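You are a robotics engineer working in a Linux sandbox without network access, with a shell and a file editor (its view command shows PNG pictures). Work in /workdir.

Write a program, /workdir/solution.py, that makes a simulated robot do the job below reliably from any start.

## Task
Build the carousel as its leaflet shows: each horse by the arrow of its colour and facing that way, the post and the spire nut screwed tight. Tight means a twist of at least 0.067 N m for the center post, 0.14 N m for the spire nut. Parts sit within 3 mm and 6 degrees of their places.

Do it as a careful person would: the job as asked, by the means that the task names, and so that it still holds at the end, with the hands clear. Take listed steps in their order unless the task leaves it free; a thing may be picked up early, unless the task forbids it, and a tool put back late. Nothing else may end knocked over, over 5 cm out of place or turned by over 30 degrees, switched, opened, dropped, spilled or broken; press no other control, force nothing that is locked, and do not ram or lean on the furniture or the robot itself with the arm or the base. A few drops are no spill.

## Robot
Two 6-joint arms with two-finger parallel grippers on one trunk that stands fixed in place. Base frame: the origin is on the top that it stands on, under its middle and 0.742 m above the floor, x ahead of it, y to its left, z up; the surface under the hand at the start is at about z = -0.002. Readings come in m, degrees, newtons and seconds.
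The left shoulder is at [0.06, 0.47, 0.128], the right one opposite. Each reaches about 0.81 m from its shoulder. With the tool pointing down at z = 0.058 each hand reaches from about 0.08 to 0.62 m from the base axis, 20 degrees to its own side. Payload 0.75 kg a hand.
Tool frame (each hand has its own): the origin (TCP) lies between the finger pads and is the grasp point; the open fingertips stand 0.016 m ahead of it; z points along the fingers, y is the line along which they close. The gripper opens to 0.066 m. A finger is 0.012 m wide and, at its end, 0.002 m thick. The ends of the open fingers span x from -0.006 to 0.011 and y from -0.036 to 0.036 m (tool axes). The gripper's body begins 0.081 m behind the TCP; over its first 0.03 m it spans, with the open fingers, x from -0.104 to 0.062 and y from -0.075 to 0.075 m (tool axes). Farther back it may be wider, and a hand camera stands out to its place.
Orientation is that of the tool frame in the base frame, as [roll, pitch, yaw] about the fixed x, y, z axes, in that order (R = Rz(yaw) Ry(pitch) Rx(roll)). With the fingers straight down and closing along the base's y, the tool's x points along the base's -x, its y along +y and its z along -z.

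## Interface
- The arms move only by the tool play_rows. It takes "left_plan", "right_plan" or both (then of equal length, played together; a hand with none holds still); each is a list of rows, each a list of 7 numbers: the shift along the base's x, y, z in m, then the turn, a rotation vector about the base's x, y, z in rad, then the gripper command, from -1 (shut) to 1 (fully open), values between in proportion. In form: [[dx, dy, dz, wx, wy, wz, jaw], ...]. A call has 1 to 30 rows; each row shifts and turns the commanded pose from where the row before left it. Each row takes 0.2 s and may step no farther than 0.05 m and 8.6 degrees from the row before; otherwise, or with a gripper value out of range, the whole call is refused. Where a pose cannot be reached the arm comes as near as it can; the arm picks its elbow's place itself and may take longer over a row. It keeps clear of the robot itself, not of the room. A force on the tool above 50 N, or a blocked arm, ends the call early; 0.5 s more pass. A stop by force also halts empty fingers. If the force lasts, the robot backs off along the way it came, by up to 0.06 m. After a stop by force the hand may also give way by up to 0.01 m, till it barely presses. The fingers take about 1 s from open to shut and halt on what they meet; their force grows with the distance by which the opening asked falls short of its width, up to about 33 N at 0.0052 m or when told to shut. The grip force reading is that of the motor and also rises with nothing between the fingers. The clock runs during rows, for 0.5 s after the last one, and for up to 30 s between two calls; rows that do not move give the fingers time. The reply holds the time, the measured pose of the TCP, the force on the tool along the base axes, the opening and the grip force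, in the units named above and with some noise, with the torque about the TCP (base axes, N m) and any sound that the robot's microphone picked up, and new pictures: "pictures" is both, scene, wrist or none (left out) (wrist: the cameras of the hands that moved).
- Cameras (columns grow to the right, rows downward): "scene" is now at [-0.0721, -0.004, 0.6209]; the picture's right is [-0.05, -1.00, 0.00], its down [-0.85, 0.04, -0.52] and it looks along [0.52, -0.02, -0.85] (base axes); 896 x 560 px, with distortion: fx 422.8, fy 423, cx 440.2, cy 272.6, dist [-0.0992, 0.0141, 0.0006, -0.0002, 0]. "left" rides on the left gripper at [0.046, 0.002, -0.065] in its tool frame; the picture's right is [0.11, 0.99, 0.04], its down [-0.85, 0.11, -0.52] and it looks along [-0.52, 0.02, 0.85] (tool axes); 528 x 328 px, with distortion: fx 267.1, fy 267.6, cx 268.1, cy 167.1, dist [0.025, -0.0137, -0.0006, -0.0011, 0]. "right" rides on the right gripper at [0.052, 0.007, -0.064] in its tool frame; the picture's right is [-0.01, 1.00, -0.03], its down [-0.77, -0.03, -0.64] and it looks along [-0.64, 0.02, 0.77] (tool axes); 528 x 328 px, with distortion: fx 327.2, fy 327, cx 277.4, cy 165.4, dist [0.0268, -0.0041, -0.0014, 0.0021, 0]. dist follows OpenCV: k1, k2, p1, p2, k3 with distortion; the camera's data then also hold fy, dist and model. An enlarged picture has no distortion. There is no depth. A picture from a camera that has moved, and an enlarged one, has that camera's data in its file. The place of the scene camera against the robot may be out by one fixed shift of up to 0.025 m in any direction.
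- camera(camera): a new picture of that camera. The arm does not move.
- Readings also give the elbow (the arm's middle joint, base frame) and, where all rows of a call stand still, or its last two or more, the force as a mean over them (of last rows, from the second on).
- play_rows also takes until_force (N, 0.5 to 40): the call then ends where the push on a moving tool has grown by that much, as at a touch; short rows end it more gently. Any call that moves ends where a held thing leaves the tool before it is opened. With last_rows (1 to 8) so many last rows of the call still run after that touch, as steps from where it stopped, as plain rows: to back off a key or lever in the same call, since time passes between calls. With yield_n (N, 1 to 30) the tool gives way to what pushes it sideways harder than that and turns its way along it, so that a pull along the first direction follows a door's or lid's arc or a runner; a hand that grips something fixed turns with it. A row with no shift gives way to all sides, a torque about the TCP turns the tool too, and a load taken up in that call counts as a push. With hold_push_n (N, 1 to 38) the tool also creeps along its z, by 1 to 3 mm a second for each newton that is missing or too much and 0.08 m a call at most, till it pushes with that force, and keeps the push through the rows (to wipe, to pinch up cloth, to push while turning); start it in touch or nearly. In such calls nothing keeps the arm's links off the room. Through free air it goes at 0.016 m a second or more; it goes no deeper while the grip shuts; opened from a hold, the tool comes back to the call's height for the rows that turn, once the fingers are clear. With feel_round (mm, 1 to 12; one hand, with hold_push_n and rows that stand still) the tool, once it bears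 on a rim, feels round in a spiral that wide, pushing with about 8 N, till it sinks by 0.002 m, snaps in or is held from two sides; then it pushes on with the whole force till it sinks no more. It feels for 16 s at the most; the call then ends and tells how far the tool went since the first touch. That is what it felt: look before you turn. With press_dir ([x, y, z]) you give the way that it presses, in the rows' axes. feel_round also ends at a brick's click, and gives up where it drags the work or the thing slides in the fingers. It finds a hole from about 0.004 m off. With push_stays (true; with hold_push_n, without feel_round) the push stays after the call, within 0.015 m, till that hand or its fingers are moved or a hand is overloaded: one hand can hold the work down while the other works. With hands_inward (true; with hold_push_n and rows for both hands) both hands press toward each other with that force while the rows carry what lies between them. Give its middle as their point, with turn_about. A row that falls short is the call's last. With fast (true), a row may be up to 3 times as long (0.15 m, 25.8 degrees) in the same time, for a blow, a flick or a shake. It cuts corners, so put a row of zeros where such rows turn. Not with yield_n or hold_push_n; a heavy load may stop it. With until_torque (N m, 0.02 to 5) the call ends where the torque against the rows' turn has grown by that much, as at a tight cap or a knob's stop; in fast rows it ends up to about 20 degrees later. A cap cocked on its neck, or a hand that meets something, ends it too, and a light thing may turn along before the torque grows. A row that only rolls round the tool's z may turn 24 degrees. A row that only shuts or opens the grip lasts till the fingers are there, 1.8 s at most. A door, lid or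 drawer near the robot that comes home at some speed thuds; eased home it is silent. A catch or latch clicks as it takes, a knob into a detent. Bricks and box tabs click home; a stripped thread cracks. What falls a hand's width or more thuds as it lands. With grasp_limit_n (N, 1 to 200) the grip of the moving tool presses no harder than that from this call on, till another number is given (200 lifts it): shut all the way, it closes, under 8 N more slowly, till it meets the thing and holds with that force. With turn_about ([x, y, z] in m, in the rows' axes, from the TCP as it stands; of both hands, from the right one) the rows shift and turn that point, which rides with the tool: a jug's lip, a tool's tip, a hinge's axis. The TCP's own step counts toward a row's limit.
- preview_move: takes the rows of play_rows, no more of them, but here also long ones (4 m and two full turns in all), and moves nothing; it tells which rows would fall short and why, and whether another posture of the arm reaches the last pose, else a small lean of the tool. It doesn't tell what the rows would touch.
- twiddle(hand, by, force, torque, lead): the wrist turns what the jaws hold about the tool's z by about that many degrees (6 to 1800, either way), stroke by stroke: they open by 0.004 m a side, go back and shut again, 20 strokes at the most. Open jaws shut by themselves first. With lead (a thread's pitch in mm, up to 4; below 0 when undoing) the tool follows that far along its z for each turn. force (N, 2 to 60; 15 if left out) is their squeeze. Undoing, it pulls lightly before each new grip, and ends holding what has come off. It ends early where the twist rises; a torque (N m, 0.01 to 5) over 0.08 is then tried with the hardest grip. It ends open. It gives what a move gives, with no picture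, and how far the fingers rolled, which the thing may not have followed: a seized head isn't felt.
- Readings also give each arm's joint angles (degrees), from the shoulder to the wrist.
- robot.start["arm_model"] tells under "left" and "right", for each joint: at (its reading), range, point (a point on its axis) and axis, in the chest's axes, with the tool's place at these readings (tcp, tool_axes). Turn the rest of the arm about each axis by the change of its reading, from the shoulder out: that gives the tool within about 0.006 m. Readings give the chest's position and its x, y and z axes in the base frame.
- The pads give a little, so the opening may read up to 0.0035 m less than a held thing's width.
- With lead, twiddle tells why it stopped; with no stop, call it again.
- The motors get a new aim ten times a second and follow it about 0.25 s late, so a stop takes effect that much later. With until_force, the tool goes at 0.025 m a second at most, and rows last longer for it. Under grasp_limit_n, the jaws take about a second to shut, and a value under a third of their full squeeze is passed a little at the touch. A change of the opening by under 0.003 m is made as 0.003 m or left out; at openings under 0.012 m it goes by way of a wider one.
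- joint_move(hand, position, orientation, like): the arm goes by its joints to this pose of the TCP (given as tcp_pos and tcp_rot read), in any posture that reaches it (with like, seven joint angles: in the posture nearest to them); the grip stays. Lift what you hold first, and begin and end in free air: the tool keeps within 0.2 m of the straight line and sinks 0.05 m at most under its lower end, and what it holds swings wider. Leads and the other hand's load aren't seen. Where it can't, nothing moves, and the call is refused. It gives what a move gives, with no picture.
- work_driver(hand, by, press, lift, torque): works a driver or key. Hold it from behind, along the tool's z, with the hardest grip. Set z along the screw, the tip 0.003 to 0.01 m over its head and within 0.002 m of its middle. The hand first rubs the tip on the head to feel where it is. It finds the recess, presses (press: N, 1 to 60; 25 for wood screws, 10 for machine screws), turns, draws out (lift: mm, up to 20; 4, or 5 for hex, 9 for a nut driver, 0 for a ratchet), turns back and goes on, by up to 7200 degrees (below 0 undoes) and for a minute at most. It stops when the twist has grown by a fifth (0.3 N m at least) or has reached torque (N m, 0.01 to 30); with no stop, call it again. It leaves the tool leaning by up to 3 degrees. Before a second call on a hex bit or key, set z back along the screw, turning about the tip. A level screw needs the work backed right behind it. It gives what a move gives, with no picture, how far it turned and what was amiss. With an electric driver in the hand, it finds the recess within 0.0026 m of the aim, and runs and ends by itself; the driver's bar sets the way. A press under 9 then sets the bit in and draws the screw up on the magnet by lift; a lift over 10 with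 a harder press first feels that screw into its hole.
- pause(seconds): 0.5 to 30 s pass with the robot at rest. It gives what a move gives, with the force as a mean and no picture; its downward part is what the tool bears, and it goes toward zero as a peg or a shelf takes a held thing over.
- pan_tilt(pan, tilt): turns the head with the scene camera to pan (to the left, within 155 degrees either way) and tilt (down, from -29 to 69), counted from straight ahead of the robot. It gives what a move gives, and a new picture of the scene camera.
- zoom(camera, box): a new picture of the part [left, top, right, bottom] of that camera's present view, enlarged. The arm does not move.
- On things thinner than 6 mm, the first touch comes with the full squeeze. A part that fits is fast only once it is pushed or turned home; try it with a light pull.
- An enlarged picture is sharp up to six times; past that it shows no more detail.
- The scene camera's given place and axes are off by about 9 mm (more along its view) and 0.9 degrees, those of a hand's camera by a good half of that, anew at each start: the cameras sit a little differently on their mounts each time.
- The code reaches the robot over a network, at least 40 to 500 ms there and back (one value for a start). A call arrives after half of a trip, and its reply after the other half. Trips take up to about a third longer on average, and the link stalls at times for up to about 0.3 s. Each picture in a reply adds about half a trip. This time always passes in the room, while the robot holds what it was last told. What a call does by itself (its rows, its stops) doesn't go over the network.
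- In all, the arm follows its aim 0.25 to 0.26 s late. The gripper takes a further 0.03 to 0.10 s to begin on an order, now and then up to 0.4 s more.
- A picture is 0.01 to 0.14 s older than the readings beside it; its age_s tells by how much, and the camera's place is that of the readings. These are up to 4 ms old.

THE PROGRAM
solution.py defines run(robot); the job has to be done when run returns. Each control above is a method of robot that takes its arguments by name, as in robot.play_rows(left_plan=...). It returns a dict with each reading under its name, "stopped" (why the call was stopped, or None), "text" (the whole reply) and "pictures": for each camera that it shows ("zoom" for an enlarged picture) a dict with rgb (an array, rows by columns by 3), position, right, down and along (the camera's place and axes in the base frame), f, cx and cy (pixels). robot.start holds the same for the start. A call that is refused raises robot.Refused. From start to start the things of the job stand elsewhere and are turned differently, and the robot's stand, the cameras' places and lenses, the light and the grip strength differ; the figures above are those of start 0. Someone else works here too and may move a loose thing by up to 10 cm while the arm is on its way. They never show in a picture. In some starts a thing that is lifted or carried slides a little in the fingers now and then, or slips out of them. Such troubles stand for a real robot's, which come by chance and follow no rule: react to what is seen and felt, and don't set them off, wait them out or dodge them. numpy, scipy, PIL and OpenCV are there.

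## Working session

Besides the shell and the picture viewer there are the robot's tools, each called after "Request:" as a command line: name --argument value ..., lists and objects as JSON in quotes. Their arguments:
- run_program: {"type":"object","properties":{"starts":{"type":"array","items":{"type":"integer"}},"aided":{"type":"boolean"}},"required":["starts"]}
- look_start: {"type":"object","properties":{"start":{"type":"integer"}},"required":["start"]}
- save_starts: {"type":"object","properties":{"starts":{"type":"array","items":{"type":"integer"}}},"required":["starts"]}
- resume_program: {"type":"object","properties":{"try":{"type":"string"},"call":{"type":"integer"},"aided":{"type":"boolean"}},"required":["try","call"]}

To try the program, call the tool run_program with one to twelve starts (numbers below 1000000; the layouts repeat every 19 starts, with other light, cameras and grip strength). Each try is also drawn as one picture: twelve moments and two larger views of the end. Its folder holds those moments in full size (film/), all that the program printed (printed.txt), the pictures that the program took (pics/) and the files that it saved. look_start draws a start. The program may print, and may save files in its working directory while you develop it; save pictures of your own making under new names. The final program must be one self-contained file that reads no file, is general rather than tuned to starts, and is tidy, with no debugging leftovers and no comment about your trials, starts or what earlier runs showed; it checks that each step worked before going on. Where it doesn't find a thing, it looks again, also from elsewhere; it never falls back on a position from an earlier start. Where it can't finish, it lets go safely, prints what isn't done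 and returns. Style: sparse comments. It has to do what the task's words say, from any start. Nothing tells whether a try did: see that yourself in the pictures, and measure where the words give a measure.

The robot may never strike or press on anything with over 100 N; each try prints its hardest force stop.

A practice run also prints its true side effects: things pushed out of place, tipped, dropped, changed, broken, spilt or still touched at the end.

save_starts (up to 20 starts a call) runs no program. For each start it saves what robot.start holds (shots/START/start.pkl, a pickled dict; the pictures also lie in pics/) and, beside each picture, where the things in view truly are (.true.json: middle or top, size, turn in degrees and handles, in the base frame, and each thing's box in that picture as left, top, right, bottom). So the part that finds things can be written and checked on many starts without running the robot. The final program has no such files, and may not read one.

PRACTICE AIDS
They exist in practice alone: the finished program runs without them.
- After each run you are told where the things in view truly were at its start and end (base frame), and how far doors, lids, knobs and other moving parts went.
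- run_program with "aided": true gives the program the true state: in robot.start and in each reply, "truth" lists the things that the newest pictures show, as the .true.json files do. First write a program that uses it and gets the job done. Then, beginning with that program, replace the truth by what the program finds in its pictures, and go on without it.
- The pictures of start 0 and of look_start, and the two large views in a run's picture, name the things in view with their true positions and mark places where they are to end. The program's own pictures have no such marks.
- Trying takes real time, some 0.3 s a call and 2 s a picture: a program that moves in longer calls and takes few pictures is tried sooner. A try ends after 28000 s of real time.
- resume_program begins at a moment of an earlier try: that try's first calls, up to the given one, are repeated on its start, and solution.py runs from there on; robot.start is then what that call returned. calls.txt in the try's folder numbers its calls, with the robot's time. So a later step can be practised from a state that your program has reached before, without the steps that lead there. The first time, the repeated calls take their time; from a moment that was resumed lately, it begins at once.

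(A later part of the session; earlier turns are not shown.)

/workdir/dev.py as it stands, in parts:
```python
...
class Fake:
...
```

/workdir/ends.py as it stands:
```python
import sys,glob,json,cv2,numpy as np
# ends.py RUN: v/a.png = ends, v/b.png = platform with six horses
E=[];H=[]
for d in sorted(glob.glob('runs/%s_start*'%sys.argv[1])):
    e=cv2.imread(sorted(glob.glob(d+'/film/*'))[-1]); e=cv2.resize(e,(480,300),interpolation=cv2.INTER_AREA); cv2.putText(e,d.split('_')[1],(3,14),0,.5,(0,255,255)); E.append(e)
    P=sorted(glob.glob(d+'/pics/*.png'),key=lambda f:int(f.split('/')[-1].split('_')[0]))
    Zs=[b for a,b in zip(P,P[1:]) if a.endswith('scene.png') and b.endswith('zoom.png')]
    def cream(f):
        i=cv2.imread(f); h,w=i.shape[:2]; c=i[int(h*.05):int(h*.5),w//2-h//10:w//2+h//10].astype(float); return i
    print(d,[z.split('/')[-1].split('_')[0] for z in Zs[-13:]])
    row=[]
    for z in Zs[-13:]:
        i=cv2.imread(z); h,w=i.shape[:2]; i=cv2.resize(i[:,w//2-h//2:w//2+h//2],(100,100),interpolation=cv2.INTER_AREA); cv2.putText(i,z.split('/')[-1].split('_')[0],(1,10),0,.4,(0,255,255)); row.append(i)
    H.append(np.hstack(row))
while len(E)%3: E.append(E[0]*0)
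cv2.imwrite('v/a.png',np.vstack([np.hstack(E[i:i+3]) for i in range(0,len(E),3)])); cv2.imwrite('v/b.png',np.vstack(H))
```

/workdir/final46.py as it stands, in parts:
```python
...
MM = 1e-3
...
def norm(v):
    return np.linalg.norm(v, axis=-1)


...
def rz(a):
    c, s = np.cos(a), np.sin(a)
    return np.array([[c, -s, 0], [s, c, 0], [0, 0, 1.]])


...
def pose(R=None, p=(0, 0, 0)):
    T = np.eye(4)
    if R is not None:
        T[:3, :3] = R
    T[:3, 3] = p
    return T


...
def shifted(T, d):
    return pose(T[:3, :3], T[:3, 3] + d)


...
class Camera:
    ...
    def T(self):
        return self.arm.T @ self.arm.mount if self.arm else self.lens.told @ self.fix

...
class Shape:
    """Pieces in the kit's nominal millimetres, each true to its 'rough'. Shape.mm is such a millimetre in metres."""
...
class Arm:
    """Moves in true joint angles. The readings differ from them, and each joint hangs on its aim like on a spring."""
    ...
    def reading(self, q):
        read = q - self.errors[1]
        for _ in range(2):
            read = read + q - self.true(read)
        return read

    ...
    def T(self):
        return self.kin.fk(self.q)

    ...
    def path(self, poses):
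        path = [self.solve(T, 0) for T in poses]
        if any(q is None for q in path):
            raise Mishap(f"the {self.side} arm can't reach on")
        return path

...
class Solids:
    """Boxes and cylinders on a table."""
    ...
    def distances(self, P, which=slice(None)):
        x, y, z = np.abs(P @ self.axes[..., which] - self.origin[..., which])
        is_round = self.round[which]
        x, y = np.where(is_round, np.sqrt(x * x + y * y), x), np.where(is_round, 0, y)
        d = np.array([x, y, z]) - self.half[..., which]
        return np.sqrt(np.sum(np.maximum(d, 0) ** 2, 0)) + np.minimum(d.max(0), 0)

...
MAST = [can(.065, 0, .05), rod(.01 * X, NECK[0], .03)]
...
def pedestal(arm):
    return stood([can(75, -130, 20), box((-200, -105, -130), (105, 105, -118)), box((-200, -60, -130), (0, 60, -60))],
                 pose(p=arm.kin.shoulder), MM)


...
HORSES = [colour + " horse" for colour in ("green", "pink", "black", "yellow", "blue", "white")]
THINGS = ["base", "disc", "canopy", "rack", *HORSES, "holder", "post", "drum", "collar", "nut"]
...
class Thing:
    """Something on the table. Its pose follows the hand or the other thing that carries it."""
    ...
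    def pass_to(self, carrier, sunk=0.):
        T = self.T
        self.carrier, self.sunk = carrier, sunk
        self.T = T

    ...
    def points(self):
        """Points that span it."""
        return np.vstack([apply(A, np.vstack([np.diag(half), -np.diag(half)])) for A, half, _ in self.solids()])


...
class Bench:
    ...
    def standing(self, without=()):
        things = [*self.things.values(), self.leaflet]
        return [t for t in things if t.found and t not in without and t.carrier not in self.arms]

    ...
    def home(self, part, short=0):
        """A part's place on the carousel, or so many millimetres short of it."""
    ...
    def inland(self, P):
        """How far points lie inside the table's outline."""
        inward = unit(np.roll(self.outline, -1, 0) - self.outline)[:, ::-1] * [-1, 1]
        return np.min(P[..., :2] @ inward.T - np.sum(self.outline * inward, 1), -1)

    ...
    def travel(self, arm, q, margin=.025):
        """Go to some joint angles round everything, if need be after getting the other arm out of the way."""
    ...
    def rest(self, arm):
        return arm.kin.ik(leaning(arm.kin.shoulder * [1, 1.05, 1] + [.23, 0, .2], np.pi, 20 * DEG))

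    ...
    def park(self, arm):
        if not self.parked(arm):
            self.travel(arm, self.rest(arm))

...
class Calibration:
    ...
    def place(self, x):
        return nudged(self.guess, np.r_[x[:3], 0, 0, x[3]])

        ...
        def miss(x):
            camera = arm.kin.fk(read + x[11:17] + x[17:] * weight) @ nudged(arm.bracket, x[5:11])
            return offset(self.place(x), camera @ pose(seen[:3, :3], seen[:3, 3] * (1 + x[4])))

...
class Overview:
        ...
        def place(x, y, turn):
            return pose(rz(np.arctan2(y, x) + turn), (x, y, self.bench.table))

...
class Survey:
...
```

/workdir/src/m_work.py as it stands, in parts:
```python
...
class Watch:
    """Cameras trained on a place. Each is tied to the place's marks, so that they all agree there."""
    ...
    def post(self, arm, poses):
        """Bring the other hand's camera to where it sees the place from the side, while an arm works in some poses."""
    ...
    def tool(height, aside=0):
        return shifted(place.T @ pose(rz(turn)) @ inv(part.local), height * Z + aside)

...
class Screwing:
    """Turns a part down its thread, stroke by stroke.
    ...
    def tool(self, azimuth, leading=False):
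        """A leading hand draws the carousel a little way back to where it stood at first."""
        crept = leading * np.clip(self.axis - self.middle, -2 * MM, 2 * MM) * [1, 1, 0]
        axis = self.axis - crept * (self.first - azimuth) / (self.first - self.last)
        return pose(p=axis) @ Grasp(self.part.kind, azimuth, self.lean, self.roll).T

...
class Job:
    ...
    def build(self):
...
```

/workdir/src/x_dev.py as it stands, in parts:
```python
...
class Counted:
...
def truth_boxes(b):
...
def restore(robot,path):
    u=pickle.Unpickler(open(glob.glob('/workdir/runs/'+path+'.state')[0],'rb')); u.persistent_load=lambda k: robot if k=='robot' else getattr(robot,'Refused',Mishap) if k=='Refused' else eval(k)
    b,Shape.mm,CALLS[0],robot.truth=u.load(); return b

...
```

View /workdir/v/a.png

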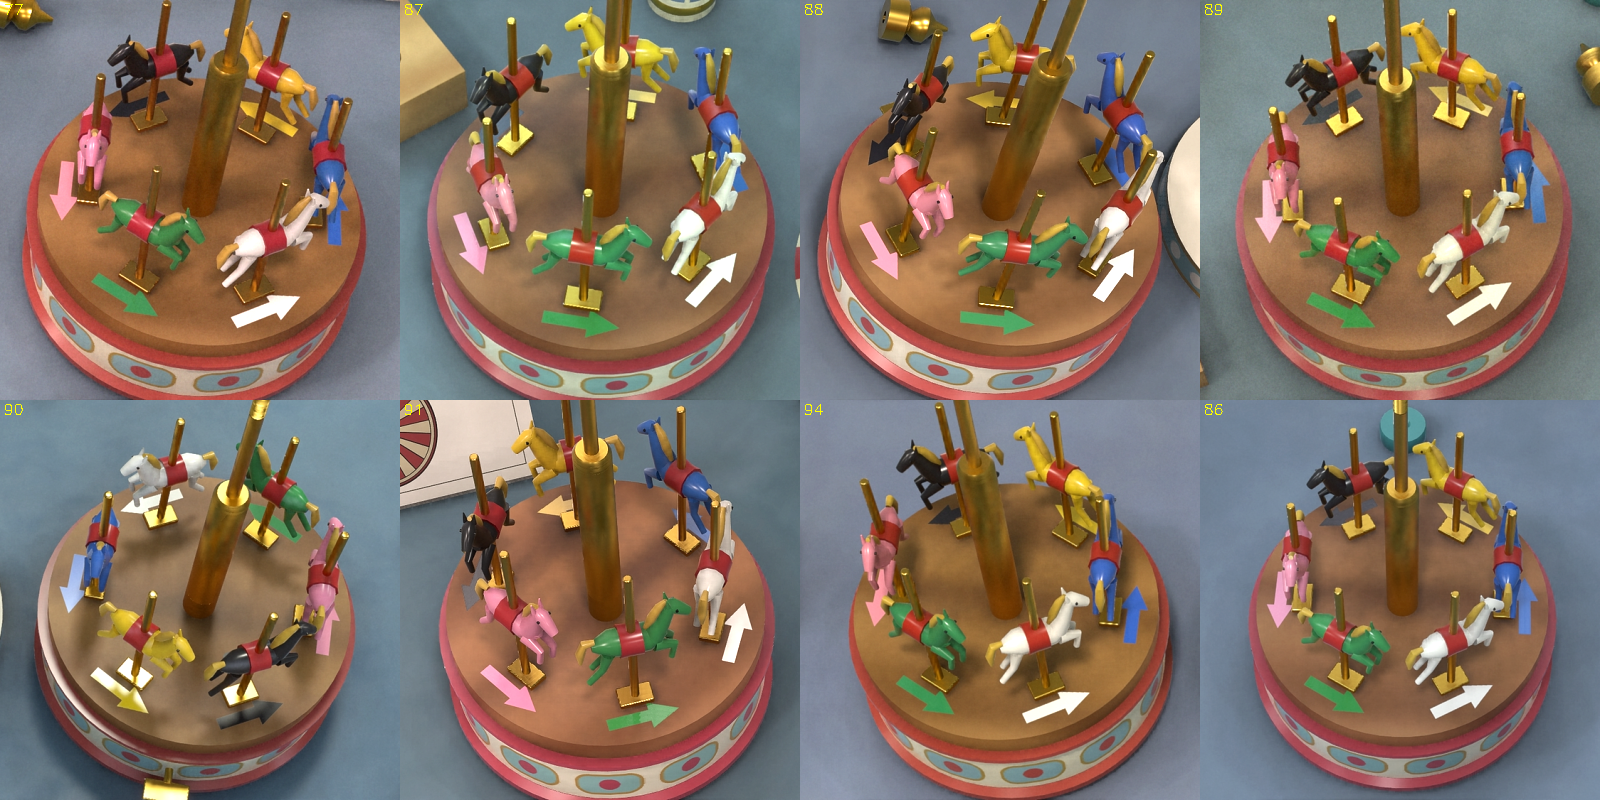

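```bash
cd /workdir; cat dev.py; ls -t *.py | head -30; for f in $(grep -l "Planner" *.py | grep -v -E "solution|final"); do echo "== $f"; cat $f | head -40; done | head -120
```

```text
import glob,pickle,json,sys,os,time
open('/tmp/all%d.py'%os.getppid(),'w').write(_src:=''.join(open(_f).read() for _f in sorted(glob.glob('/workdir/src/[a-x]_*.py')))); exec(compile(_src,'/tmp/all%d.py'%os.getppid(),'exec'))
np.set_printoptions(precision=2,suppress=True,linewidth=200)
def load(png):
    d=json.load(open(png[:-4]+'.json')); d['rgb']=cv2.imread(png)[:,:,::-1]; return View(d)
def save(n,rgb): cv2.imwrite(f'/workdir/v/{n}.png',np.clip(rgb,0,255).astype(np.uint8)[:,:,::-1] if rgb.ndim==3 else rgb)
def rundir(n=None,s="*"):
    return sorted(glob.glob('/workdir/runs/*'))[-1] if n is None else glob.glob(f'/workdir/runs/{int(n):03d}_start{s}')[0]
def ortho(v,o,ex,ey,xr,yr,k=5,grid=10):
    xs=np.arange(xr[0]*k,xr[1]*k)/k; ys=np.arange(yr[1]*k,yr[0]*k,-1)/k
    P=np.array(o)+MM*(xs[None,:,None]*ex+ys[:,None,None]*ey)
    im=v.sample(v.project(P)).astype(np.uint8).copy(); o=im.copy()
    for i,x in enumerate(xs):
        if x%grid==0: cv2.line(o,(i,0),(i,9999),(0,255,255)); cv2.putText(im,'%d'%x,(i+2,10),0,.35,(255,255,0))
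    for i,y in enumerate(ys):
        if y%grid==0: cv2.line(o,(0,i),(9999,i),(0,255,255)); cv2.putText(im,'%d'%y,(0,i-2),0,.35,(255,255,0))
    return (im*.75+o*.25).astype(np.uint8)
def grid(ims,cols):
    h=max(i.shape[0] for i in ims); w=max(i.shape[1] for i in ims)
    ims=[np.pad(i,((0,h-i.shape[0]),(0,w-i.shape[1]),(0,0))) for i in ims]
    while len(ims)%cols: ims.append(ims[0]*0)
    return np.vstack([np.hstack(ims[i:i+cols]) for i in range(0,len(ims),cols)])
OFFLINE=True
def log(n=None,s="*"):
    L=pickle.load(open(rundir(n,s)+'/log.pkl','rb'))
    for e in L:
        v=object.__new__(View); v.__dict__.update(e['view']); e['view']=v
    return L
class Fake:
    Refused=Exception
    def __init__(s,n):
        s.start=pickle.load(open(f'/workdir/shots/{n}/start.pkl','rb')); s.truth={}
        for f in glob.glob(f'/workdir/shots/{n%19+19}/pics/*.true.json')+glob.glob(f'/workdir/shots/{n}/pics/*.true.json'):
            for t in json.load(open(f))['things']: s.truth[t['name']]=t
def view_of(r): return View(list(r['pictures'].values())[0])
def plot(series,w=560,h=330,title=''):
    im=np.full((h,w,3),255,np.uint8); A=np.vstack([np.c_[x,y] for x,y in series]); lo,hi=A.min(0),A.max(0)+1e-9
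    for k,(x,y) in enumerate(series):
        p=((np.c_[x,y]-lo)/(hi-lo)*[w-20,-(h-40)]+[10,h-15]).astype(np.int32); c=[(0,0,255),(255,0,0),(0,150,0),(200,0,200),(0,150,150),(150,150,0)][k%6]
        cv2.polylines(im,[p],False,c,1,cv2.LINE_AA)
        for a in p: cv2.circle(im,tuple(map(int,a)),2,c,-1)
    cv2.putText(im,'%s x %.2f..%.2f y %.2f..%.2f'%(title,lo[0],hi[0],lo[1],hi[1]),(5,15),0,.45,(0,0,0))
    return im
def side(e,xr,yr,k,g=10,ex=None,o=None):
    v=e['view']; T=e.get('T',e.get('tool')); o=T[:3,3] if o is None else o; s=e['mm']/MM; z=T[:3,2]*np.sign(T[2,2])
    ex=unit(np.cross(z,v.eye-o)) if ex is None else ex
    return ortho(v,o,ex*s,z*s,xr,yr,k,g)
def hs(*ims):
    h=max(i.shape[0] for i in ims); return np.hstack([np.pad(i,((0,h-i.shape[0]),(0,4),(0,0))) for i in ims])
def vs(*ims):
    w=max(i.shape[1] for i in ims); return np.vstack([np.pad(i,((0,4),(0,w-i.shape[1]),(0,0))) for i in ims])
def silhouette(v,solids,k=1):
    W,H=v.size; px=np.stack(np.meshgrid(np.arange(0,W,2),np.arange(0,H,2)),-1).astype(float); P=(v.eye+1.2*v.rays(px)).reshape(-1,3); S=Solids(solids)
    m=np.concatenate([S.block(p,v.eye) for p in np.array_split(P,20)]).reshape(px.shape[:2]).astype(np.uint8)
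    im=cv2.resize((255*(v.rgb/255.)**.55).astype(np.uint8),None,fx=k,fy=k); m=cv2.resize(m,im.shape[1::-1],interpolation=cv2.INTER_NEAREST)
    cv2.drawContours(im,cv2.findContours(m,cv2.RETR_LIST,cv2.CHAIN_APPROX_NONE)[0],-1,(0,255,0),1); return im
import re
def fits(n,s):
    d=rundir(n,s); F=pickle.load(open(d+'/fits.pkl','rb'))
    for l in open(d+'/trace.txt'):
        m=re.match(r'c(\d+) +(.*?) \[#(\d+)',l)
        if m and int(m[3]) in F: F[int(m[3])].update(call=int(m[1]),tag=m[2])
    return F
def views(f):
    out=[]; Shape.mm=f['mm']
    for d in f['views']:
        v=object.__new__(View); v.__dict__.update(d); v.rgb=cv2.imdecode(d['rgb'],1)[:,:,::-1].copy(); out.append(v)
    return out
def wire(n,s): return pickle.load(open(rundir(n,s)+'/wire.pkl','rb'))
ends.py
final46.py
solution.py
fin.py
e.py
e_full.py
t.py
chk.py
sl.py
e_drop.py
lg.py
tw.py
lf2.py
lf.py
undef.py
t3.py
dev.py
sug.py
e_lib.py
wire.py
fv.py
sub.py
e_cal.py
t2.py
t1.py
mont.py
```

```bash
cd /workdir && cat > syn.py <<'EOF'
from dev import *
import dev
OUT=[]
dev.trace=lambda *a: OUT.append(a)
dev.checkpoint=lambda *a: None
def follow(arm,path,free=True): arm.read=arm.reading(path[-1])
def grip(arm,opening,force=200): arm.opening=opening; arm.gap=opening or (arm.grasp.grip.width*Shape.mm-MM if arm.grasp else 0)
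Arm.follow=follow; Arm.grip=grip; Arm.settle=lambda *a,**k:None
dev.locate=lambda *a:None
Watch.views=lambda *a:None
def gauge(w,*more,doubt=0):
    p=w.part; miss=p.T[:3,3]-w.place.T[:3,3]
    if p.carrier not in w.bench.arms: p.T=shifted(p.T,-miss); len(w.cameras)<2 and OUT.append(('noobs',p.name))
    return miss*[1,1,0],miss[2]
Watch.gauge=gauge
def refresh(s,needed,doubted=()):
    for a in s.bench.arms: s.bench.park(a)
Survey.refresh=refresh
def srun(s):
    bench,part,arm,grasp=s.bench,s.part,s.arm,s.grasp; w=Watch(bench,bench.home(part),part)
    w.post(arm,[s.tool(a) for a in np.linspace(s.last,s.first,4)]); arm.grip(grasp.grip.opening)
    bench.travel(arm,arm.path([s.tool(s.first)@grasp.back])[0]); w.gauge()
Screwing.run=srun; Job.prepare=lambda s:None
def poses(n):
    class B: pass
    f=B(); f.robot=Fake(n); f.things={k:Thing(k) for k in THINGS+['leaflet']}; truth_boxes(f); return f,Shape.mm
LAY=[poses(n) for n in range(19)]
ST={}
for d in sorted(glob.glob('runs/0[34]*/post.state')): ST[int(d.split('start')[1].split('/')[0])%19]=d[5:-6]
KEYS=['base','disc','canopy','rack','holder','drum','collar','nut','leaflet']
def align(i,j):
    K=[k for k in KEYS if LAY[i][0].things[k].found and LAY[j][0].things[k].found]; w=np.array([{'base':3,'leaflet':3,'rack':2,'holder':1}.get(k,.3) for k in K])
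    A,B=(np.array([complex(*LAY[n][0].things[k].T[:2,3]) for k in K]) for n in (i,j)); a,b=np.average(A,weights=w),np.average(B,weights=w)
    t=np.angle(np.sum(w*(B-b)*np.conj(A-a))); p=b-a*np.exp(1j*t); return pose(rz(t),[p.real,p.imag,0])
def make(seed):
    r=np.random.default_rng(seed)
    while True:
        i,j=r.choice(19),r.choice(list(ST))
        if i==j or not all(t.found for t in LAY[i][0].things.values()): continue
        R=Counted(Fake(j)); R.Refused=Mishap; old=restore(R,ST[j]).bench; job=Job(R); b=job.bench; job.troubles=(Mishap,)
        b.scene,b.fences,b.outline,b.calibrated=old.scene,old.fences,old.outline,True
        for a,o in zip(b.arms,old.arms): a.errors=o.errors; a.read=a.reading(b.rest(a))
        f,Shape.mm=LAY[i]; D=align(i,j); b.table=f.table
        for k,t in f.things.items(): x=b.things.get(k,b.leaflet); x.T=D@t.T; x.found=True
        for k in HORSES: b.things[k].pass_to(b.things['rack'],.01)
        b.things['post'].pass_to(b.things['holder'],.025)
        S=Solids(MAST+pedestal(b.arms[0])+pedestal(b.arms[1]))
        if all(S.distances(t.points()).min()>.005 and (t is b.leaflet or b.inland(t.T[:3,3])>.02 and min(norm(t.T[:2,3]-a.kin.shoulder[:2]) for a in b.arms)<.6) for t in b.standing()): return job,i,j
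if __name__=='__main__':
  for seed in range(int(sys.argv[1]),int(sys.argv[2])):
    job,i,j=make(seed); OUT.clear(); t=time.process_time(); res='ok'
    try: job.build()
    except Mishap as e: res='FAIL '+str(e)
    print(seed,i,j,job.base.T[:2,3],res,'%ds'%(time.process_time()-t),' '.join('%s:%.0f%s'%(o[1].split()[0],o[2],o[5][:1]) for o in OUT if o[0]=='plan' and o[2]>5),' '.join('st%.0f'%o[1] for o in OUT if o[0]=='strokes'),*[o for o in OUT if o[0]=='noobs'],flush=True)
EOF
export OMP_NUM_THREADS=1 OPENBLAS_NUM_THREADS=1; (timeout 500 python3 syn.py 0 2 & timeout 500 python3 syn.py 2 4; wait) 2>&1 | tail -30
```

```text
2 2 3 [0.31 0.05] ok 73s  st1 st2
0 16 11 [ 0.23 -0.12] ok 104s nut:8r st1 st1
3 3 10 [ 0.24 -0.02] ok 80s  st1 st2
1 16 6 [ 0.25 -0.04] ok 89s nut:9r st1 st2
```

```bash
cd /workdir; export OMP_NUM_THREADS=1 OPENBLAS_NUM_THREADS=1; nohup setsid nice -n 19 python3 syn.py 4 32 > syn1.txt 2>&1 < /dev/null & cd /workdir; OMP_NUM_THREADS=1 OPENBLAS_NUM_THREADS=1 nohup setsid nice -n 19 python3 syn.py 32 60 > syn2.txt 2>&1 < /dev/null & sleep 1; cmp /workdir/solution.py /workdir/final46.py && echo final
```

```text
final
```

Request:
run_program --starts '[78,79,80,81,82,83,84,1901,1904,1906,1914,1918]'

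```text
start 78: the program ran to its end; ended at 2083 s after 1124 calls; force stops 0; side effects: none; picture: runs/047_start78/film.png
truly, at the start (base frame, m): carousel base middle [0.257, -0.096, 0.026], turned -87.0 degrees; white carousel horse middle [0.123, 0.07, 0.047], turned -2.0 degrees; blue carousel horse middle [0.131, 0.3, 0.047], turned -2.0 degrees; yellow carousel horse middle [0.126, 0.162, 0.047], turned -2.0 degrees; black carousel horse middle [0.13, 0.254, 0.047], turned 2.0 degrees; pink carousel horse middle [0.128, 0.208, 0.047], turned -2.0 degrees; green carousel horse middle [0.124, 0.116, 0.047], turned -2.0 degrees; mirror drum middle [0.36, 0.065, 0.042], turned 68.0 degrees; ceiling disc middle [0.24, -0.282, 0.007], turned -73.0 degrees; striped canopy middle [0.246, -0.525, 0.012], turned 71.0 degrees; canopy collar middle [0.352, -0.173, -0.004], turned 111.0 degrees; center post middle [0.223, 0.105, 0.083], turned 3.0 degrees; spire nut middle [0.376, -0.122, 0.001], turned -89.0 degrees; post holder middle [0.223, 0.105, 0.006], turned -42.0 degrees; carousel leaflet middle [0.586, -0.043, 0.119], turned -73.0 degrees; horse holder middle [0.126, 0.185, -0.001], turned -92.0 degrees
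truly, at the end (base frame, m): carousel base middle [0.257, -0.093, 0.026], turned -90.0 degrees; white carousel horse middle [0.204, -0.12, 0.087], turned -60.0 degrees; green carousel horse middle [0.203, -0.068, 0.087], turned -121.0 degrees; mirror drum middle [0.249, -0.093, 0.1], turned 65.0 degrees; ceiling disc middle [0.249, -0.093, 0.158], turned 133.0 degrees; striped canopy middle [0.249, -0.093, 0.179], turned 143.0 degrees; canopy collar middle [0.249, -0.093, 0.207], turned 47.0 degrees; spire nut middle [0.249, -0.093, 0.232], turned 149.0 degrees
The post is screwed down; its last stroke took about 0.21 N m.
Trying again: the disc isn't where it was.
The nut is screwed down; its last stroke took about 0.43 N m.
The carousel is built.

start 79: the program ran to its end; ended at 2275 s after 1160 calls; force stops 0; side effects: none; picture: runs/047_start79/film.png
truly, at the start (base frame, m): carousel base middle [0.295, 0.047, 0.025], turned -74.0 degrees; white carousel horse middle [0.231, 0.245, 0.045], turned -3.0 degrees; blue carousel horse middle [0.236, 0.289, 0.045], turned -5.0 degrees; yellow carousel horse middle [0.244, 0.377, 0.045], turned -5.0 degrees; black carousel horse middle [0.24, 0.333, 0.045], turned -5.0 degrees; pink carousel horse middle [0.227, 0.201, 0.045], turned -5.0 degrees; green carousel horse middle [0.248, 0.421, 0.045], turned -5.0 degrees; mirror drum middle [0.451, 0.077, 0.041], turned -114.0 degrees; ceiling disc middle [0.427, -0.279, 0.007], turned -157.0 degrees; striped canopy middle [0.118, -0.233, 0.012], turned 159.0 degrees; canopy collar middle [0.466, 0.023, -0.003], turned 154.0 degrees; center post middle [0.327, 0.266, 0.08], turned -41.0 degrees; spire nut middle [0.457, -0.061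, 0.001], turned -78.0 degrees; post holder middle [0.327, 0.266, 0.006], turned -124.0 degrees; horse holder middle [0.236, 0.311, 0.0], turned -95.0 degrees
truly, at the end (base frame, m): carousel base middle [0.296, 0.045, 0.025], turned -74.0 degrees; white carousel horse middle [0.255, 0.006, 0.084], turned -45.0 degrees; blue carousel horse middle [0.304, -0.005, 0.084], turned 14.0 degrees; yellow carousel horse middle [0.338, 0.032, 0.084], turned 75.0 degrees; black carousel horse middle [0.323, 0.08, 0.084], turned 136.0 degrees; green carousel horse middle [0.24, 0.054, 0.084], turned -105.0 degrees; mirror drum middle [0.288, 0.043, 0.097], turned -133.0 degrees; ceiling disc middle [0.288, 0.043, 0.152], turned 15.0 degrees; striped canopy middle [0.289, 0.043, 0.172], turned -47.0 degrees; canopy collar middle [0.289, 0.043, 0.199], turned -10.0 degrees; center post middle [0.289, 0.043, 0.13], turned -75.0 degrees; spire nut middle [0.289, 0.043, 0.223], turned -169.0 degrees; horse holder middle [0.235, 0.312, 0.0], turned -95.0 degrees; post holder middle [0.327, 0.266, 0.006], turned -124.0 degrees
The post is screwed down; its last stroke took about 0.16 N m.
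The nut is screwed down; its last stroke took about 0.27 N m.
The carousel is built.

start 80: the program ran to its end; ended at 1927 s after 1097 calls; force stops 0; side effects: none; picture: runs/047_start80/film.png
truly, at the start (base frame, m): carousel base middle [0.175, -0.004, 0.03], turned -79.0 degrees; white carousel horse middle [-0.008, 0.284, 0.052], turned 33.0 degrees; blue carousel horse middle [-0.034, 0.323, 0.052], turned 33.0 degrees; yellow carousel horse middle [0.018, 0.245, 0.052], turned 33.0 degrees; black carousel horse middle [0.043, 0.206, 0.052], turned 33.0 degrees; pink carousel horse middle [0.069, 0.167, 0.052], turned 33.0 degrees; green carousel horse middle [0.095, 0.128, 0.052], turned 33.0 degrees; mirror drum middle [0.247, 0.197, 0.047], turned 56.0 degrees; ceiling disc middle [0.345, -0.417, 0.011], turned -92.0 degrees; striped canopy middle [0.212, -0.189, 0.017], turned -15.0 degrees; canopy collar middle [0.424, -0.252, 0.0], turned -41.0 degrees; center post middle [0.313, 0.12, 0.089], turned 76.0 degrees; spire nut middle [0.368, -0.106, 0.005], turned -42.0 degrees; post holder middle [0.313, 0.12, 0.01], turned -82.0 degrees; carousel leaflet middle [0.496, 0.08, 0.121], turned -77.0 degrees; horse holder middle [0.029, 0.225, 0.004], turned -57.0 degrees
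truly, at the end (base frame, m): carousel base middle [0.175, -0.002, 0.03], turned -86.0 degrees; white carousel horse middle [0.124, -0.034, 0.093], turned -57.0 degrees; blue carousel horse middle [0.172, -0.056, 0.093], turned 3.0 degrees; yellow carousel horse middle [0.215, -0.025, 0.093], turned 64.0 degrees; black carousel horse middle [0.21, 0.028, 0.093], turned 125.0 degrees; green carousel horse middle [0.118, 0.019, 0.093], turned -116.0 degrees; mirror drum middle [0.167, -0.003, 0.106], turned 7.0 degrees; ceiling disc middle [0.167, -0.003, 0.165], turned -160.0 degrees; striped canopy middle [0.167, -0.002, 0.187], turned -42.0 degrees; canopy collar middle [0.167, -0.003, 0.215], turned -41.0 degrees; center post middle [0.167, -0.003, 0.142], turned -153.0 degrees; spire nut middle [0.167, -0.003, 0.24], turned 164.0 degrees
The post is screwed down; its last stroke took about 0.19 N m.
The nut is screwed down; its last stroke took about 0.33 N m.
The carousel is built.

start 81: the program ran to its end; ended at 2003 s after 1250 calls; force stops 0; side effects: none; picture: runs/047_start81/film.png
truly, at the start (base frame, m): carousel base middle [0.323, -0.043, 0.03], turned -85.0 degrees; white carousel horse middle [0.28, 0.321, 0.052], turned -9.0 degrees; blue carousel horse middle [0.252, 0.14, 0.052], turned -12.0 degrees; yellow carousel horse middle [0.266, 0.23, 0.052], turned -9.0 degrees; black carousel horse middle [0.259, 0.185, 0.052], turned -9.0 degrees; pink carousel horse middle [0.246, 0.095, 0.052], turned -9.0 degrees; green carousel horse middle [0.273, 0.276, 0.052], turned -9.0 degrees; mirror drum middle [0.382, -0.174, 0.047], turned 51.0 degrees; ceiling disc middle [0.259, -0.483, 0.012], turned -93.0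 degrees; striped canopy middle [0.171, -0.236, 0.017], turned -61.0 degrees; canopy collar middle [0.254, -0.34, 0.001], turned 137.0 degrees; center post middle [0.434, 0.094, 0.087], turned -143.0 degrees; spire nut middle [0.312, -0.187, 0.006], turned 36.0 degrees; post holder middle [0.434, 0.094, 0.01], turned -103.0 degrees; horse holder middle [0.261, 0.208, 0.004], turned -99.0 degrees; carousel leaflet middle [0.604, -0.036, 0.133], turned -98.0 degrees
truly, at the end (base frame, m): carousel base middle [0.321, -0.04, 0.03], turned -90.0 degrees; white carousel horse middle [0.269, -0.068, 0.091], turned -59.0 degrees; pink carousel horse middle [0.311, 0.011, 0.091], turned -180.0 degrees; green carousel horse middle [0.267, -0.016, 0.091], turned -119.0 degrees; mirror drum middle [0.313, -0.04, 0.105], turned -3.0 degrees; ceiling disc middle [0.312, -0.04, 0.162], turned 111.0 degrees; striped canopy middle [0.313, -0.04, 0.183], turned -138.0 degrees; canopy collar middle [0.313, -0.04, 0.211], turned 60.0 degrees; center post middle [0.313, -0.04, 0.139], turned -88.0 degrees; spire nut middle [0.313, -0.04, 0.235], turned -169.0 degrees; horse holder middle [0.261, 0.208, 0.004], turned -99.0 degrees
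The post is screwed down; its last stroke took about 0.19 N m.
The nut is screwed down; its last stroke took about 0.31 N m.
The carousel is built.

start 82: the program ran to its end; ended at 2616 s after 1337 calls; force stops 0; side effects: none; picture: runs/047_start82/film.png
truly, at the start (base frame, m): carousel base middle [0.312, -0.016, 0.027], turned -76.0 degrees; white carousel horse middle [0.226, 0.307, 0.048], turned -5.0 degrees; blue carousel horse middle [0.23, 0.353, 0.048], turned -5.0 degrees; yellow carousel horse middle [0.234, 0.398, 0.048], turned -5.0 degrees; black carousel horse middle [0.218, 0.217, 0.048], turned -5.0 degrees; pink carousel horse middle [0.222, 0.262, 0.048], turned -10.0 degrees; green carousel horse middle [0.214, 0.172, 0.048], turned -5.0 degrees; mirror drum middle [0.087, 0.064, 0.043], turned -174.0 degrees; ceiling disc middle [0.261, -0.196, 0.008], turned -73.0 degrees; striped canopy middle [0.53, -0.44, 0.013], turned 110.0 degrees; canopy collar middle [0.331, -0.359, -0.002], turned 59.0 degrees; center post middle [0.322, 0.16, 0.083], turned 33.0 degrees; spire nut middle [0.455, -0.053, 0.002], turned -157.0 degrees; post holder middle [0.322, 0.16, 0.007], turned -91.0 degrees; horse holder middle [0.223, 0.285, 0.001], turned -95.0 degrees; carousel leaflet middle [0.595, 0.053, 0.126], turned -81.0 degrees
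truly, at the end (base frame, m): carousel base middle [0.315, -0.019, 0.027], turned -87.0 degrees; white carousel horse middle [0.264, -0.049, 0.087], turned -57.0 degrees; pink carousel horse middle [0.302, 0.032, 0.087], turned -177.0 degrees; green carousel horse middle [0.26, 0.003, 0.087], turned -117.0 degrees; ceiling disc middle [0.306, -0.02, 0.157], turned -179.0 degrees; striped canopy middle [0.306, -0.02, 0.178], turned 74.0 degrees; canopy collar middle [0.306, -0.02, 0.206], turned -43.0 degrees; center post middle [0.306, -0.02, 0.135], turned -94.0 degrees; spire nut middle [0.306, -0.02, 0.23], turned 136.0 degrees; horse holder middle [0.223, 0.287, 0.001], turned -95.0 degrees
The post is screwed down; its last stroke took about 0.25 N m.
The nut is screwed down; its last stroke took about 0.29 N m.
The carousel is built.

start 83: the program ran to its end; ended at 1915 s after 1190 calls; force stops 0; side effects: none; picture: runs/047_start83/film.png
truly, at the start (base frame, m): carousel base middle [0.323, 0.012, 0.027], turned -80.0 degrees; white carousel horse middle [0.202, 0.382, 0.048], turned -2.0 degrees; blue carousel horse middle [0.194, 0.152, 0.048], turned -2.0 degrees; yellow carousel horse middle [0.2, 0.336, 0.048], turned -2.0 degrees; black carousel horse middle [0.197, 0.244, 0.048], turned -2.0 degrees; pink carousel horse middle [0.195, 0.198, 0.048], turned -2.0 degrees; green carousel horse middle [0.199, 0.29, 0.048], turned -2.0 degrees; mirror drum middle [0.18, 0.01, 0.043], turned -159.0 degrees; ceiling disc middle [0.323, -0.163, 0.008], turned -90.0 degrees; striped canopy middle [0.1, -0.287, 0.014], turned 29.0 degrees; canopy collar middle [0.275, -0.323, -0.002], turned 36.0 degrees; center post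 middle [0.345, 0.163, 0.084], turned -50.0 degrees; spire nut middle [0.441, -0.029, 0.002], turned -88.0 degrees; post holder middle [0.345, 0.163, 0.007], turned -82.0 degrees; horse holder middle [0.196, 0.267, 0.001], turned -92.0 degrees; carousel leaflet middle [0.609, 0.104, 0.122], turned -85.0 degrees
truly, at the end (base frame, m): carousel base middle [0.329, 0.01, 0.027], turned -84.0 degrees; white carousel horse middle [0.279, -0.023, 0.088], turned -54.0 degrees; blue carousel horse middle [0.327, -0.043, 0.088], turned 6.0 degrees; yellow carousel horse middle [0.369, -0.011, 0.088], turned 66.0 degrees; black carousel horse middle [0.362, 0.04, 0.088], turned 126.0 degrees; pink carousel horse middle [0.314, 0.06, 0.088], turned -174.0 degrees; green carousel horse middle [0.273, 0.028, 0.088], turned -114.0 degrees; mirror drum middle [0.321, 0.008, 0.101], turned -131.0 degrees; ceiling disc middle [0.32, 0.008, 0.159], turned 111.0 degrees; striped canopy middle [0.32, 0.008, 0.18], turned -93.0 degrees; canopy collar middle [0.321, 0.008, 0.208], turned -7.0 degrees; center post middle [0.321, 0.009, 0.136], turned -95.0 degrees; spire nut middle [0.321, 0.009, 0.232], turned -128.0 degrees; horse holder middle [0.196, 0.269, 0.001], turned -92.0 degrees
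The post is screwed down; its last stroke took about 0.28 N m.
Trying again: the canopy isn't where it was.
The nut is screwed down; its last stroke took about 0.29 N m.
The carousel is built.

start 84: the program ran to its end; ended at 1844 s after 1118 calls; force stops 0; side effects: none; picture: runs/047_start84/film.png
truly, at the start (base frame, m): carousel base middle [0.29, -0.084, 0.027], turned -86.0 degrees; white carousel horse middle [0.164, 0.109, 0.049], turned 2.0 degrees; blue carousel horse middle [0.162, 0.157, 0.049], turned 6.0 degrees; yellow carousel horse middle [0.158, 0.298, 0.049], turned 2.0 degrees; black carousel horse middle [0.156, 0.345, 0.049], turned 2.0 degrees; pink carousel horse middle [0.159, 0.251, 0.049], turned 2.0 degrees; green carousel horse middle [0.161, 0.204, 0.049], turned 2.0 degrees; mirror drum middle [0.375, 0.094, 0.044], turned -173.0 degrees; ceiling disc middle [0.252, -0.305, 0.008], turned -95.0 degrees; striped canopy middle [0.334, -0.48, 0.013], turned 74.0 degrees; canopy collar middle [0.361, -0.324, -0.003], turned 70.0 degrees; center post middle [0.304, 0.063, 0.085], turned 77.0 degrees; spire nut middle [0.415, -0.186, 0.001], turned -13.0 degrees; post holder middle [0.304, 0.063, 0.006], turned -70.0 degrees; carousel leaflet middle [0.597, -0.1, 0.122], turned -76.0 degrees; horse holder middle [0.158, 0.227, 0.0], turned -88.0 degrees
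truly, at the end (base frame, m): carousel base middle [0.287, -0.079, 0.027], turned -93.0 degrees; white carousel horse middle [0.232, -0.104, 0.09], turned -64.0 degrees; pink carousel horse middle [0.28, -0.025, 0.09], turned 177.0 degrees; green carousel horse middle [0.233, -0.05, 0.09], turned -124.0 degrees; ceiling disc middle [0.279, -0.078, 0.162], turned -128.0 degrees; striped canopy middle [0.279, -0.078, 0.184], turned 168.0 degrees; canopy collar middle [0.279, -0.078, 0.213], turned 80.0 degrees; center post middle [0.279, -0.078, 0.139], turned -166.0 degrees; spire nut middle [0.279, -0.078, 0.238], turned -21.0 degrees; horse holder middle [0.158, 0.225, 0.0], turned -88.0 degrees
The post is screwed down; its last stroke took about 0.16 N m.
The nut is screwed down; its last stroke took about 0.30 N m.
The carousel is built.

start 1901: the program ran to its end; ended at 2568 s after 1317 calls; force stops 0; side effects: none; picture: runs/047_start1901/film.png
truly, at the start (base frame, m): carousel base middle [0.338, 0.01, 0.035], turned -89.0 degrees; white carousel horse middle [0.092, 0.215, 0.057], turned 29.0 degrees; blue carousel horse middle [0.069, 0.257, 0.057], turned 29.0 degrees; yellow carousel horse middle [0.138, 0.132, 0.057], turned 29.0 degrees; black carousel horse middle [0.161, 0.09, 0.057], turned 34.0 degrees; pink carousel horse middle [0.115, 0.173, 0.057], turned 26.0 degrees; green carousel horse middle [0.185, 0.049, 0.057], turned 29.0 degrees; mirror drum middle [0.382, 0.205, 0.052], turned -72.0 degrees; ceiling disc middle [0.231, -0.216, 0.016], turned -71.0 degrees; striped canopy middle [0.443, -0.319, 0.021], turned 85.0 degrees; canopy collar middle [0.405, -0.179, 0.005], turned -85.0 degrees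; center post middle [0.316, 0.181, 0.094], turned -23.0 degrees; spire nut middle [0.474, 0.12, 0.009], turned -89.0 degrees; post holder middle [0.316, 0.181, 0.015], turned -71.0 degrees; horse holder middle [0.125, 0.152, 0.008], turned -61.0 degrees; carousel leaflet middle [0.622, 0.081, 0.141], turned -84.0 degrees
truly, at the end (base frame, m): carousel base middle [0.327, 0.0, 0.035], turned -82.0 degrees; white carousel horse middle [0.278, -0.036, 0.099], turned -52.0 degrees; blue carousel horse middle [0.328, -0.054, 0.099], turned 11.0 degrees; yellow carousel horse middle [0.37, -0.02, 0.099], turned 68.0 degrees; black carousel horse middle [0.361, 0.033, 0.099], turned 128.0 degrees; pink carousel horse middle [0.31, 0.052, 0.099], turned -172.0 degrees; green carousel horse middle [0.269, 0.017, 0.099], turned -112.0 degrees; mirror drum middle [0.32, -0.001, 0.113], turned -6.0 degrees; ceiling disc middle [0.32, -0.001, 0.172], turned 163.0 degrees; striped canopy middle [0.32, -0.001, 0.194], turned -150.0 degrees; canopy collar middle [0.319, -0.001, 0.223], turned -149.0 degrees; center post middle [0.319, -0.001, 0.149], turned 27.0 degrees; spire nut middle [0.319, -0.001, 0.249], turned -152.0 degrees; post holder middle [0.315, 0.182, 0.015], turned -71.0 degrees
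The post is screwed down; its last stroke took about 0.33 N m.
Trying again: the disc jams.
Trying again: the canopy isn't where it was.
Trying again: no hand can bring the nut to its place.
The nut is screwed down; its last stroke took about 0.28 N m.
The carousel is built.

start 1904: the program ran to its end; ended at 2231 s after 1120 calls; force stops 0; side effects: none; picture: runs/047_start1904/film.png
truly, at the start (base frame, m): carousel base middle [0.175, -0.004, 0.03], turned -79.0 degrees; white carousel horse middle [-0.008, 0.284, 0.052], turned 33.0 degrees; blue carousel horse middle [-0.034, 0.323, 0.052], turned 33.0 degrees; yellow carousel horse middle [0.018, 0.245, 0.052], turned 33.0 degrees; black carousel horse middle [0.043, 0.206, 0.052], turned 33.0 degrees; pink carousel horse middle [0.069, 0.167, 0.052], turned 33.0 degrees; green carousel horse middle [0.095, 0.128, 0.052], turned 33.0 degrees; mirror drum middle [0.247, 0.197, 0.047], turned 56.0 degrees; ceiling disc middle [0.345, -0.417, 0.011], turned -92.0 degrees; striped canopy middle [0.212, -0.189, 0.017], turned -15.0 degrees; canopy collar middle [0.424, -0.252, 0.0], turned -41.0 degrees; center post middle [0.313, 0.12, 0.089], turned 76.0 degrees; spire nut middle [0.368, -0.106, 0.005], turned -42.0 degrees; post holder middle [0.313, 0.12, 0.01], turned -82.0 degrees; carousel leaflet middle [0.497, 0.08, 0.121], turned -77.0 degrees; horse holder middle [0.029, 0.225, 0.004], turned -57.0 degrees
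truly, at the end (base frame, m): carousel base middle [0.164, 0.003, 0.03], turned -90.0 degrees; white carousel horse middle [0.111, -0.025, 0.093], turned -60.0 degrees; blue carousel horse middle [0.157, -0.05, 0.093], turned -1.0 degrees; yellow carousel horse middle [0.203, -0.023, 0.093], turned 60.0 degrees; black carousel horse middle [0.201, 0.031, 0.093], turned 120.0 degrees; green carousel horse middle [0.109, 0.029, 0.093], turned -120.0 degrees; mirror drum middle [0.156, 0.003, 0.106], turned 5.0 degrees; ceiling disc middle [0.156, 0.004, 0.165], turned -169.0 degrees; striped canopy middle [0.156, 0.003, 0.187], turned -34.0 degrees; canopy collar middle [0.156, 0.003, 0.215], turned -42.0 degrees; center post middle [0.156, 0.003, 0.142], turned -157.0 degrees; spire nut middle [0.156, 0.003, 0.24], turned 165.0 degrees
The post is screwed down; its last stroke took about 0.37 N m.
The nut is screwed down; its last stroke took about 0.43 N m.
The carousel is built.

start 1906: the program ran to its end; ended at 2260 s after 1359 calls; force stops 0; side effects: none; picture: runs/047_start1906/film.png
truly, at the start (base frame, m): carousel base middle [0.312, -0.016, 0.027], turned -76.0 degrees; white carousel horse middle [0.226, 0.307, 0.048], turned -5.0 degrees; blue carousel horse middle [0.23, 0.353, 0.048], turned -5.0 degrees; yellow carousel horse middle [0.234, 0.398, 0.048], turned -5.0 degrees; black carousel horse middle [0.218, 0.217, 0.048], turned -5.0 degrees; pink carousel horse middle [0.222, 0.262, 0.048], turned -10.0 degrees; green carousel horse middle [0.214, 0.172, 0.048], turned -5.0 degrees; mirror drum middle [0.087, 0.064, 0.043], turned -174.0 degrees; ceiling disc middle [0.261, -0.196, 0.008], turned -73.0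 degrees; striped canopy middle [0.53, -0.439, 0.013], turned 110.0 degrees; canopy collar middle [0.331, -0.359, -0.002], turned 59.0 degrees; center post middle [0.322, 0.16, 0.083], turned 33.0 degrees; spire nut middle [0.455, -0.052, 0.002], turned -157.0 degrees; post holder middle [0.322, 0.16, 0.007], turned -91.0 degrees; horse holder middle [0.223, 0.285, 0.001], turned -95.0 degrees; carousel leaflet middle [0.595, 0.053, 0.126], turned -81.0 degrees
truly, at the end (base frame, m): carousel base middle [0.313, -0.017, 0.027], turned -90.0 degrees; white carousel horse middle [0.261, -0.044, 0.087], turned -59.0 degrees; green carousel horse middle [0.26, 0.007, 0.087], turned -120.0 degrees; ceiling disc middle [0.305, -0.017, 0.157], turned 77.0 degrees; striped canopy middle [0.305, -0.016, 0.178], turned 70.0 degrees; canopy collar middle [0.305, -0.016, 0.206], turned -31.0 degrees; center post middle [0.305, -0.017, 0.135], turned -100.0 degrees; spire nut middle [0.305, -0.017, 0.23], turned 179.0 degrees; horse holder middle [0.222, 0.285, 0.001], turned -95.0 degrees
The post is screwed down; its last stroke took about 0.16 N m.
The nut is screwed down; its last stroke took about 0.20 N m.
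The carousel is built.

start 1914: the program ran to its end; ended at 2159 s after 1193 calls; force stops 0; side effects: none; picture: runs/047_start1914/film.png
truly, at the start (base frame, m): carousel base middle [0.174, -0.08, 0.028], turned 77.0 degrees; white carousel horse middle [0.237, -0.252, 0.049], turned 175.0 degrees; blue carousel horse middle [0.229, -0.341, 0.049], turned 175.0 degrees; yellow carousel horse middle [0.233, -0.296, 0.049], turned 177.0 degrees; black carousel horse middle [0.222, -0.43, 0.049], turned 175.0 degrees; pink carousel horse middle [0.218, -0.475, 0.049], turned 175.0 degrees; green carousel horse middle [0.225, -0.386, 0.049], turned 173.0 degrees; mirror drum middle [0.093, -0.223, 0.044], turned -112.0 degrees; ceiling disc middle [0.236, 0.145, 0.01], turned 78.0 degrees; striped canopy middle [0.403, 0.333, 0.015], turned 33.0 degrees; canopy collar middle [0.102, 0.212, -0.001], turned -102.0 degrees; center post middle [0.005, -0.136, 0.084], turned 48.0 degrees; spire nut middle [0.076, 0.066, 0.004], turned 6.0 degrees; horse holder middle [0.229, -0.364, 0.002], turned 85.0 degrees
truly, at the end (base frame, m): carousel base middle [0.17, -0.076, 0.028], turned 78.0 degrees; yellow carousel horse middle [0.139, -0.045, 0.088], turned -131.0 degrees; black carousel horse middle [0.13, -0.095, 0.088], turned -72.0 degrees; ceiling disc middle [0.178, -0.078, 0.157], turned 27.0 degrees; striped canopy middle [0.178, -0.078, 0.178], turned -72.0 degrees; canopy collar middle [0.178, -0.078, 0.205], turned 107.0 degrees; center post middle [0.178, -0.078, 0.135], turned 46.0 degrees; spire nut middle [0.178, -0.078, 0.229], turned -117.0 degrees; horse holder middle [0.228, -0.364, 0.002], turned 85.0 degrees
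The post is screwed down; its last stroke took about 0.15 N m.
The nut is screwed down; its last stroke took about 0.30 N m.
The carousel is built.

start 1918: the program ran to its end; ended at 1850 s after 1131 calls; force stops 0; side effects: none; picture: runs/047_start1918/film.png
truly, at the start (base frame, m): carousel base middle [0.307, 0.048, 0.026], turned -103.0 degrees; white carousel horse middle [0.192, 0.286, 0.047], turned -16.0 degrees; blue carousel horse middle [0.205, 0.329, 0.047], turned -16.0 degrees; yellow carousel horse middle [0.142, 0.115, 0.047], turned -16.0 degrees; black carousel horse middle [0.154, 0.158, 0.047], turned -16.0 degrees; pink carousel horse middle [0.167, 0.201, 0.047], turned -16.0 degrees; green carousel horse middle [0.18, 0.243, 0.047], turned -16.0 degrees; mirror drum middle [0.354, 0.185, 0.042], turned -141.0 degrees; ceiling disc middle [0.282, -0.128, 0.008], turned -100.0 degrees; striped canopy middle [0.056, -0.274, 0.013], turned -81.0 degrees; canopy collar middle [0.274, -0.317, -0.002], turned 144.0 degrees; center post middle [0.265, 0.22, 0.082], turned -158.0 degrees; spire nut middle [0.464, 0.067, 0.002], turned -6.0 degrees; post holder middle [0.265, 0.22, 0.007], turned -93.0 degrees; horse holder middle [0.172, 0.222, 0.001], turned -106.0 degrees; carousel leaflet middle [0.635, 0.081, 0.12], turned -99.0 degrees
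truly, at the end (base frame, m): carousel base middle [0.311, 0.045, 0.026], turned -140.0 degrees; white carousel horse middle [0.258, 0.066, 0.086], turned -109.0 degrees; blue carousel horse middle [0.268, 0.017, 0.085], turned -49.0 degrees; yellow carousel horse middle [0.317, 0.001, 0.085], turned 11.0 degrees; green carousel horse middle [0.296, 0.1, 0.085], turned -169.0 degrees; mirror drum middle [0.306, 0.051, 0.099], turned -150.0 degrees; ceiling disc middle [0.306, 0.05, 0.154], turned -167.0 degrees; striped canopy middle [0.306, 0.05, 0.175], turned 174.0 degrees; canopy collar middle [0.306, 0.051, 0.202], turned -12.0 degrees; spire nut middle [0.306, 0.051, 0.226], turned 94.0 degrees; post holder middle [0.265, 0.22, 0.007], turned -93.0 degrees; horse holder middle [0.172, 0.222, 0.001], turned -106.0 degrees
The post is screwed down; its last stroke took about 0.33 N m.
The nut is screwed down; its last stroke took about 0.46 N m.
The carousel is built.
```

```bash
cd /workdir; cat syn1.txt syn2.txt
```

```text
nohup: failed to run command 'setsid': No such file or directory
nohup: failed to run command 'setsid': No such file or directory
```

```bash
cd /workdir; export OMP_NUM_THREADS=1 OPENBLAS_NUM_THREADS=1; (nohup python3 syn.py 4 26 > syn1.txt 2>&1 < /dev/null &) ; (nohup python3 syn.py 26 48 > syn2.txt 2>&1 < /dev/null &); python3 ends.py 047
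```

```text
runs/047_start1901 ['658', '720', '769', '780', '782', '820', '850', '863', '902', '940', '947', '970', '1370']
runs/047_start1904 ['407', '451', '497', '540', '589', '634', '681', '689', '691', '744', '785', '826', '1175']
runs/047_start1906 ['598', '653', '696', '739', '785', '824', '878', '886', '888', '932', '972', '1009', '1411']
runs/047_start1914 ['479', '525', '564', '631', '670', '735', '777', '787', '789', '836', '881', '929', '1249']
runs/047_start1918 ['428', '469', '524', '573', '621', '661', '705', '713', '715', '762', '814', '858', '1182']
runs/047_start78 ['466', '514', '558', '605', '663', '714', '724', '726', '737', '781', '823', '862', '1175']
runs/047_start79 ['429', '469', '511', '562', '611', '649', '695', '704', '706', '757', '804', '845', '1215']
runs/047_start80 ['429', '471', '510', '553', '600', '640', '687', '697', '699', '743', '789', '826', '1146']
runs/047_start81 ['493', '532', '576', '628', '692', '739', '791', '799', '801', '844', '886', '926', '1301']
runs/047_start82 ['529', '570', '633', '676', '716', '766', '818', '827', '829', '876', '919', '960', '1392']
runs/047_start83 ['519', '571', '611', '655', '697', '748', '756', '758', '813', '827', '868', '903', '1240']
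runs/047_start84 ['438', '479', '527', '570', '619', '662', '718', '727', '729', '771', '816', '853', '1168']
```

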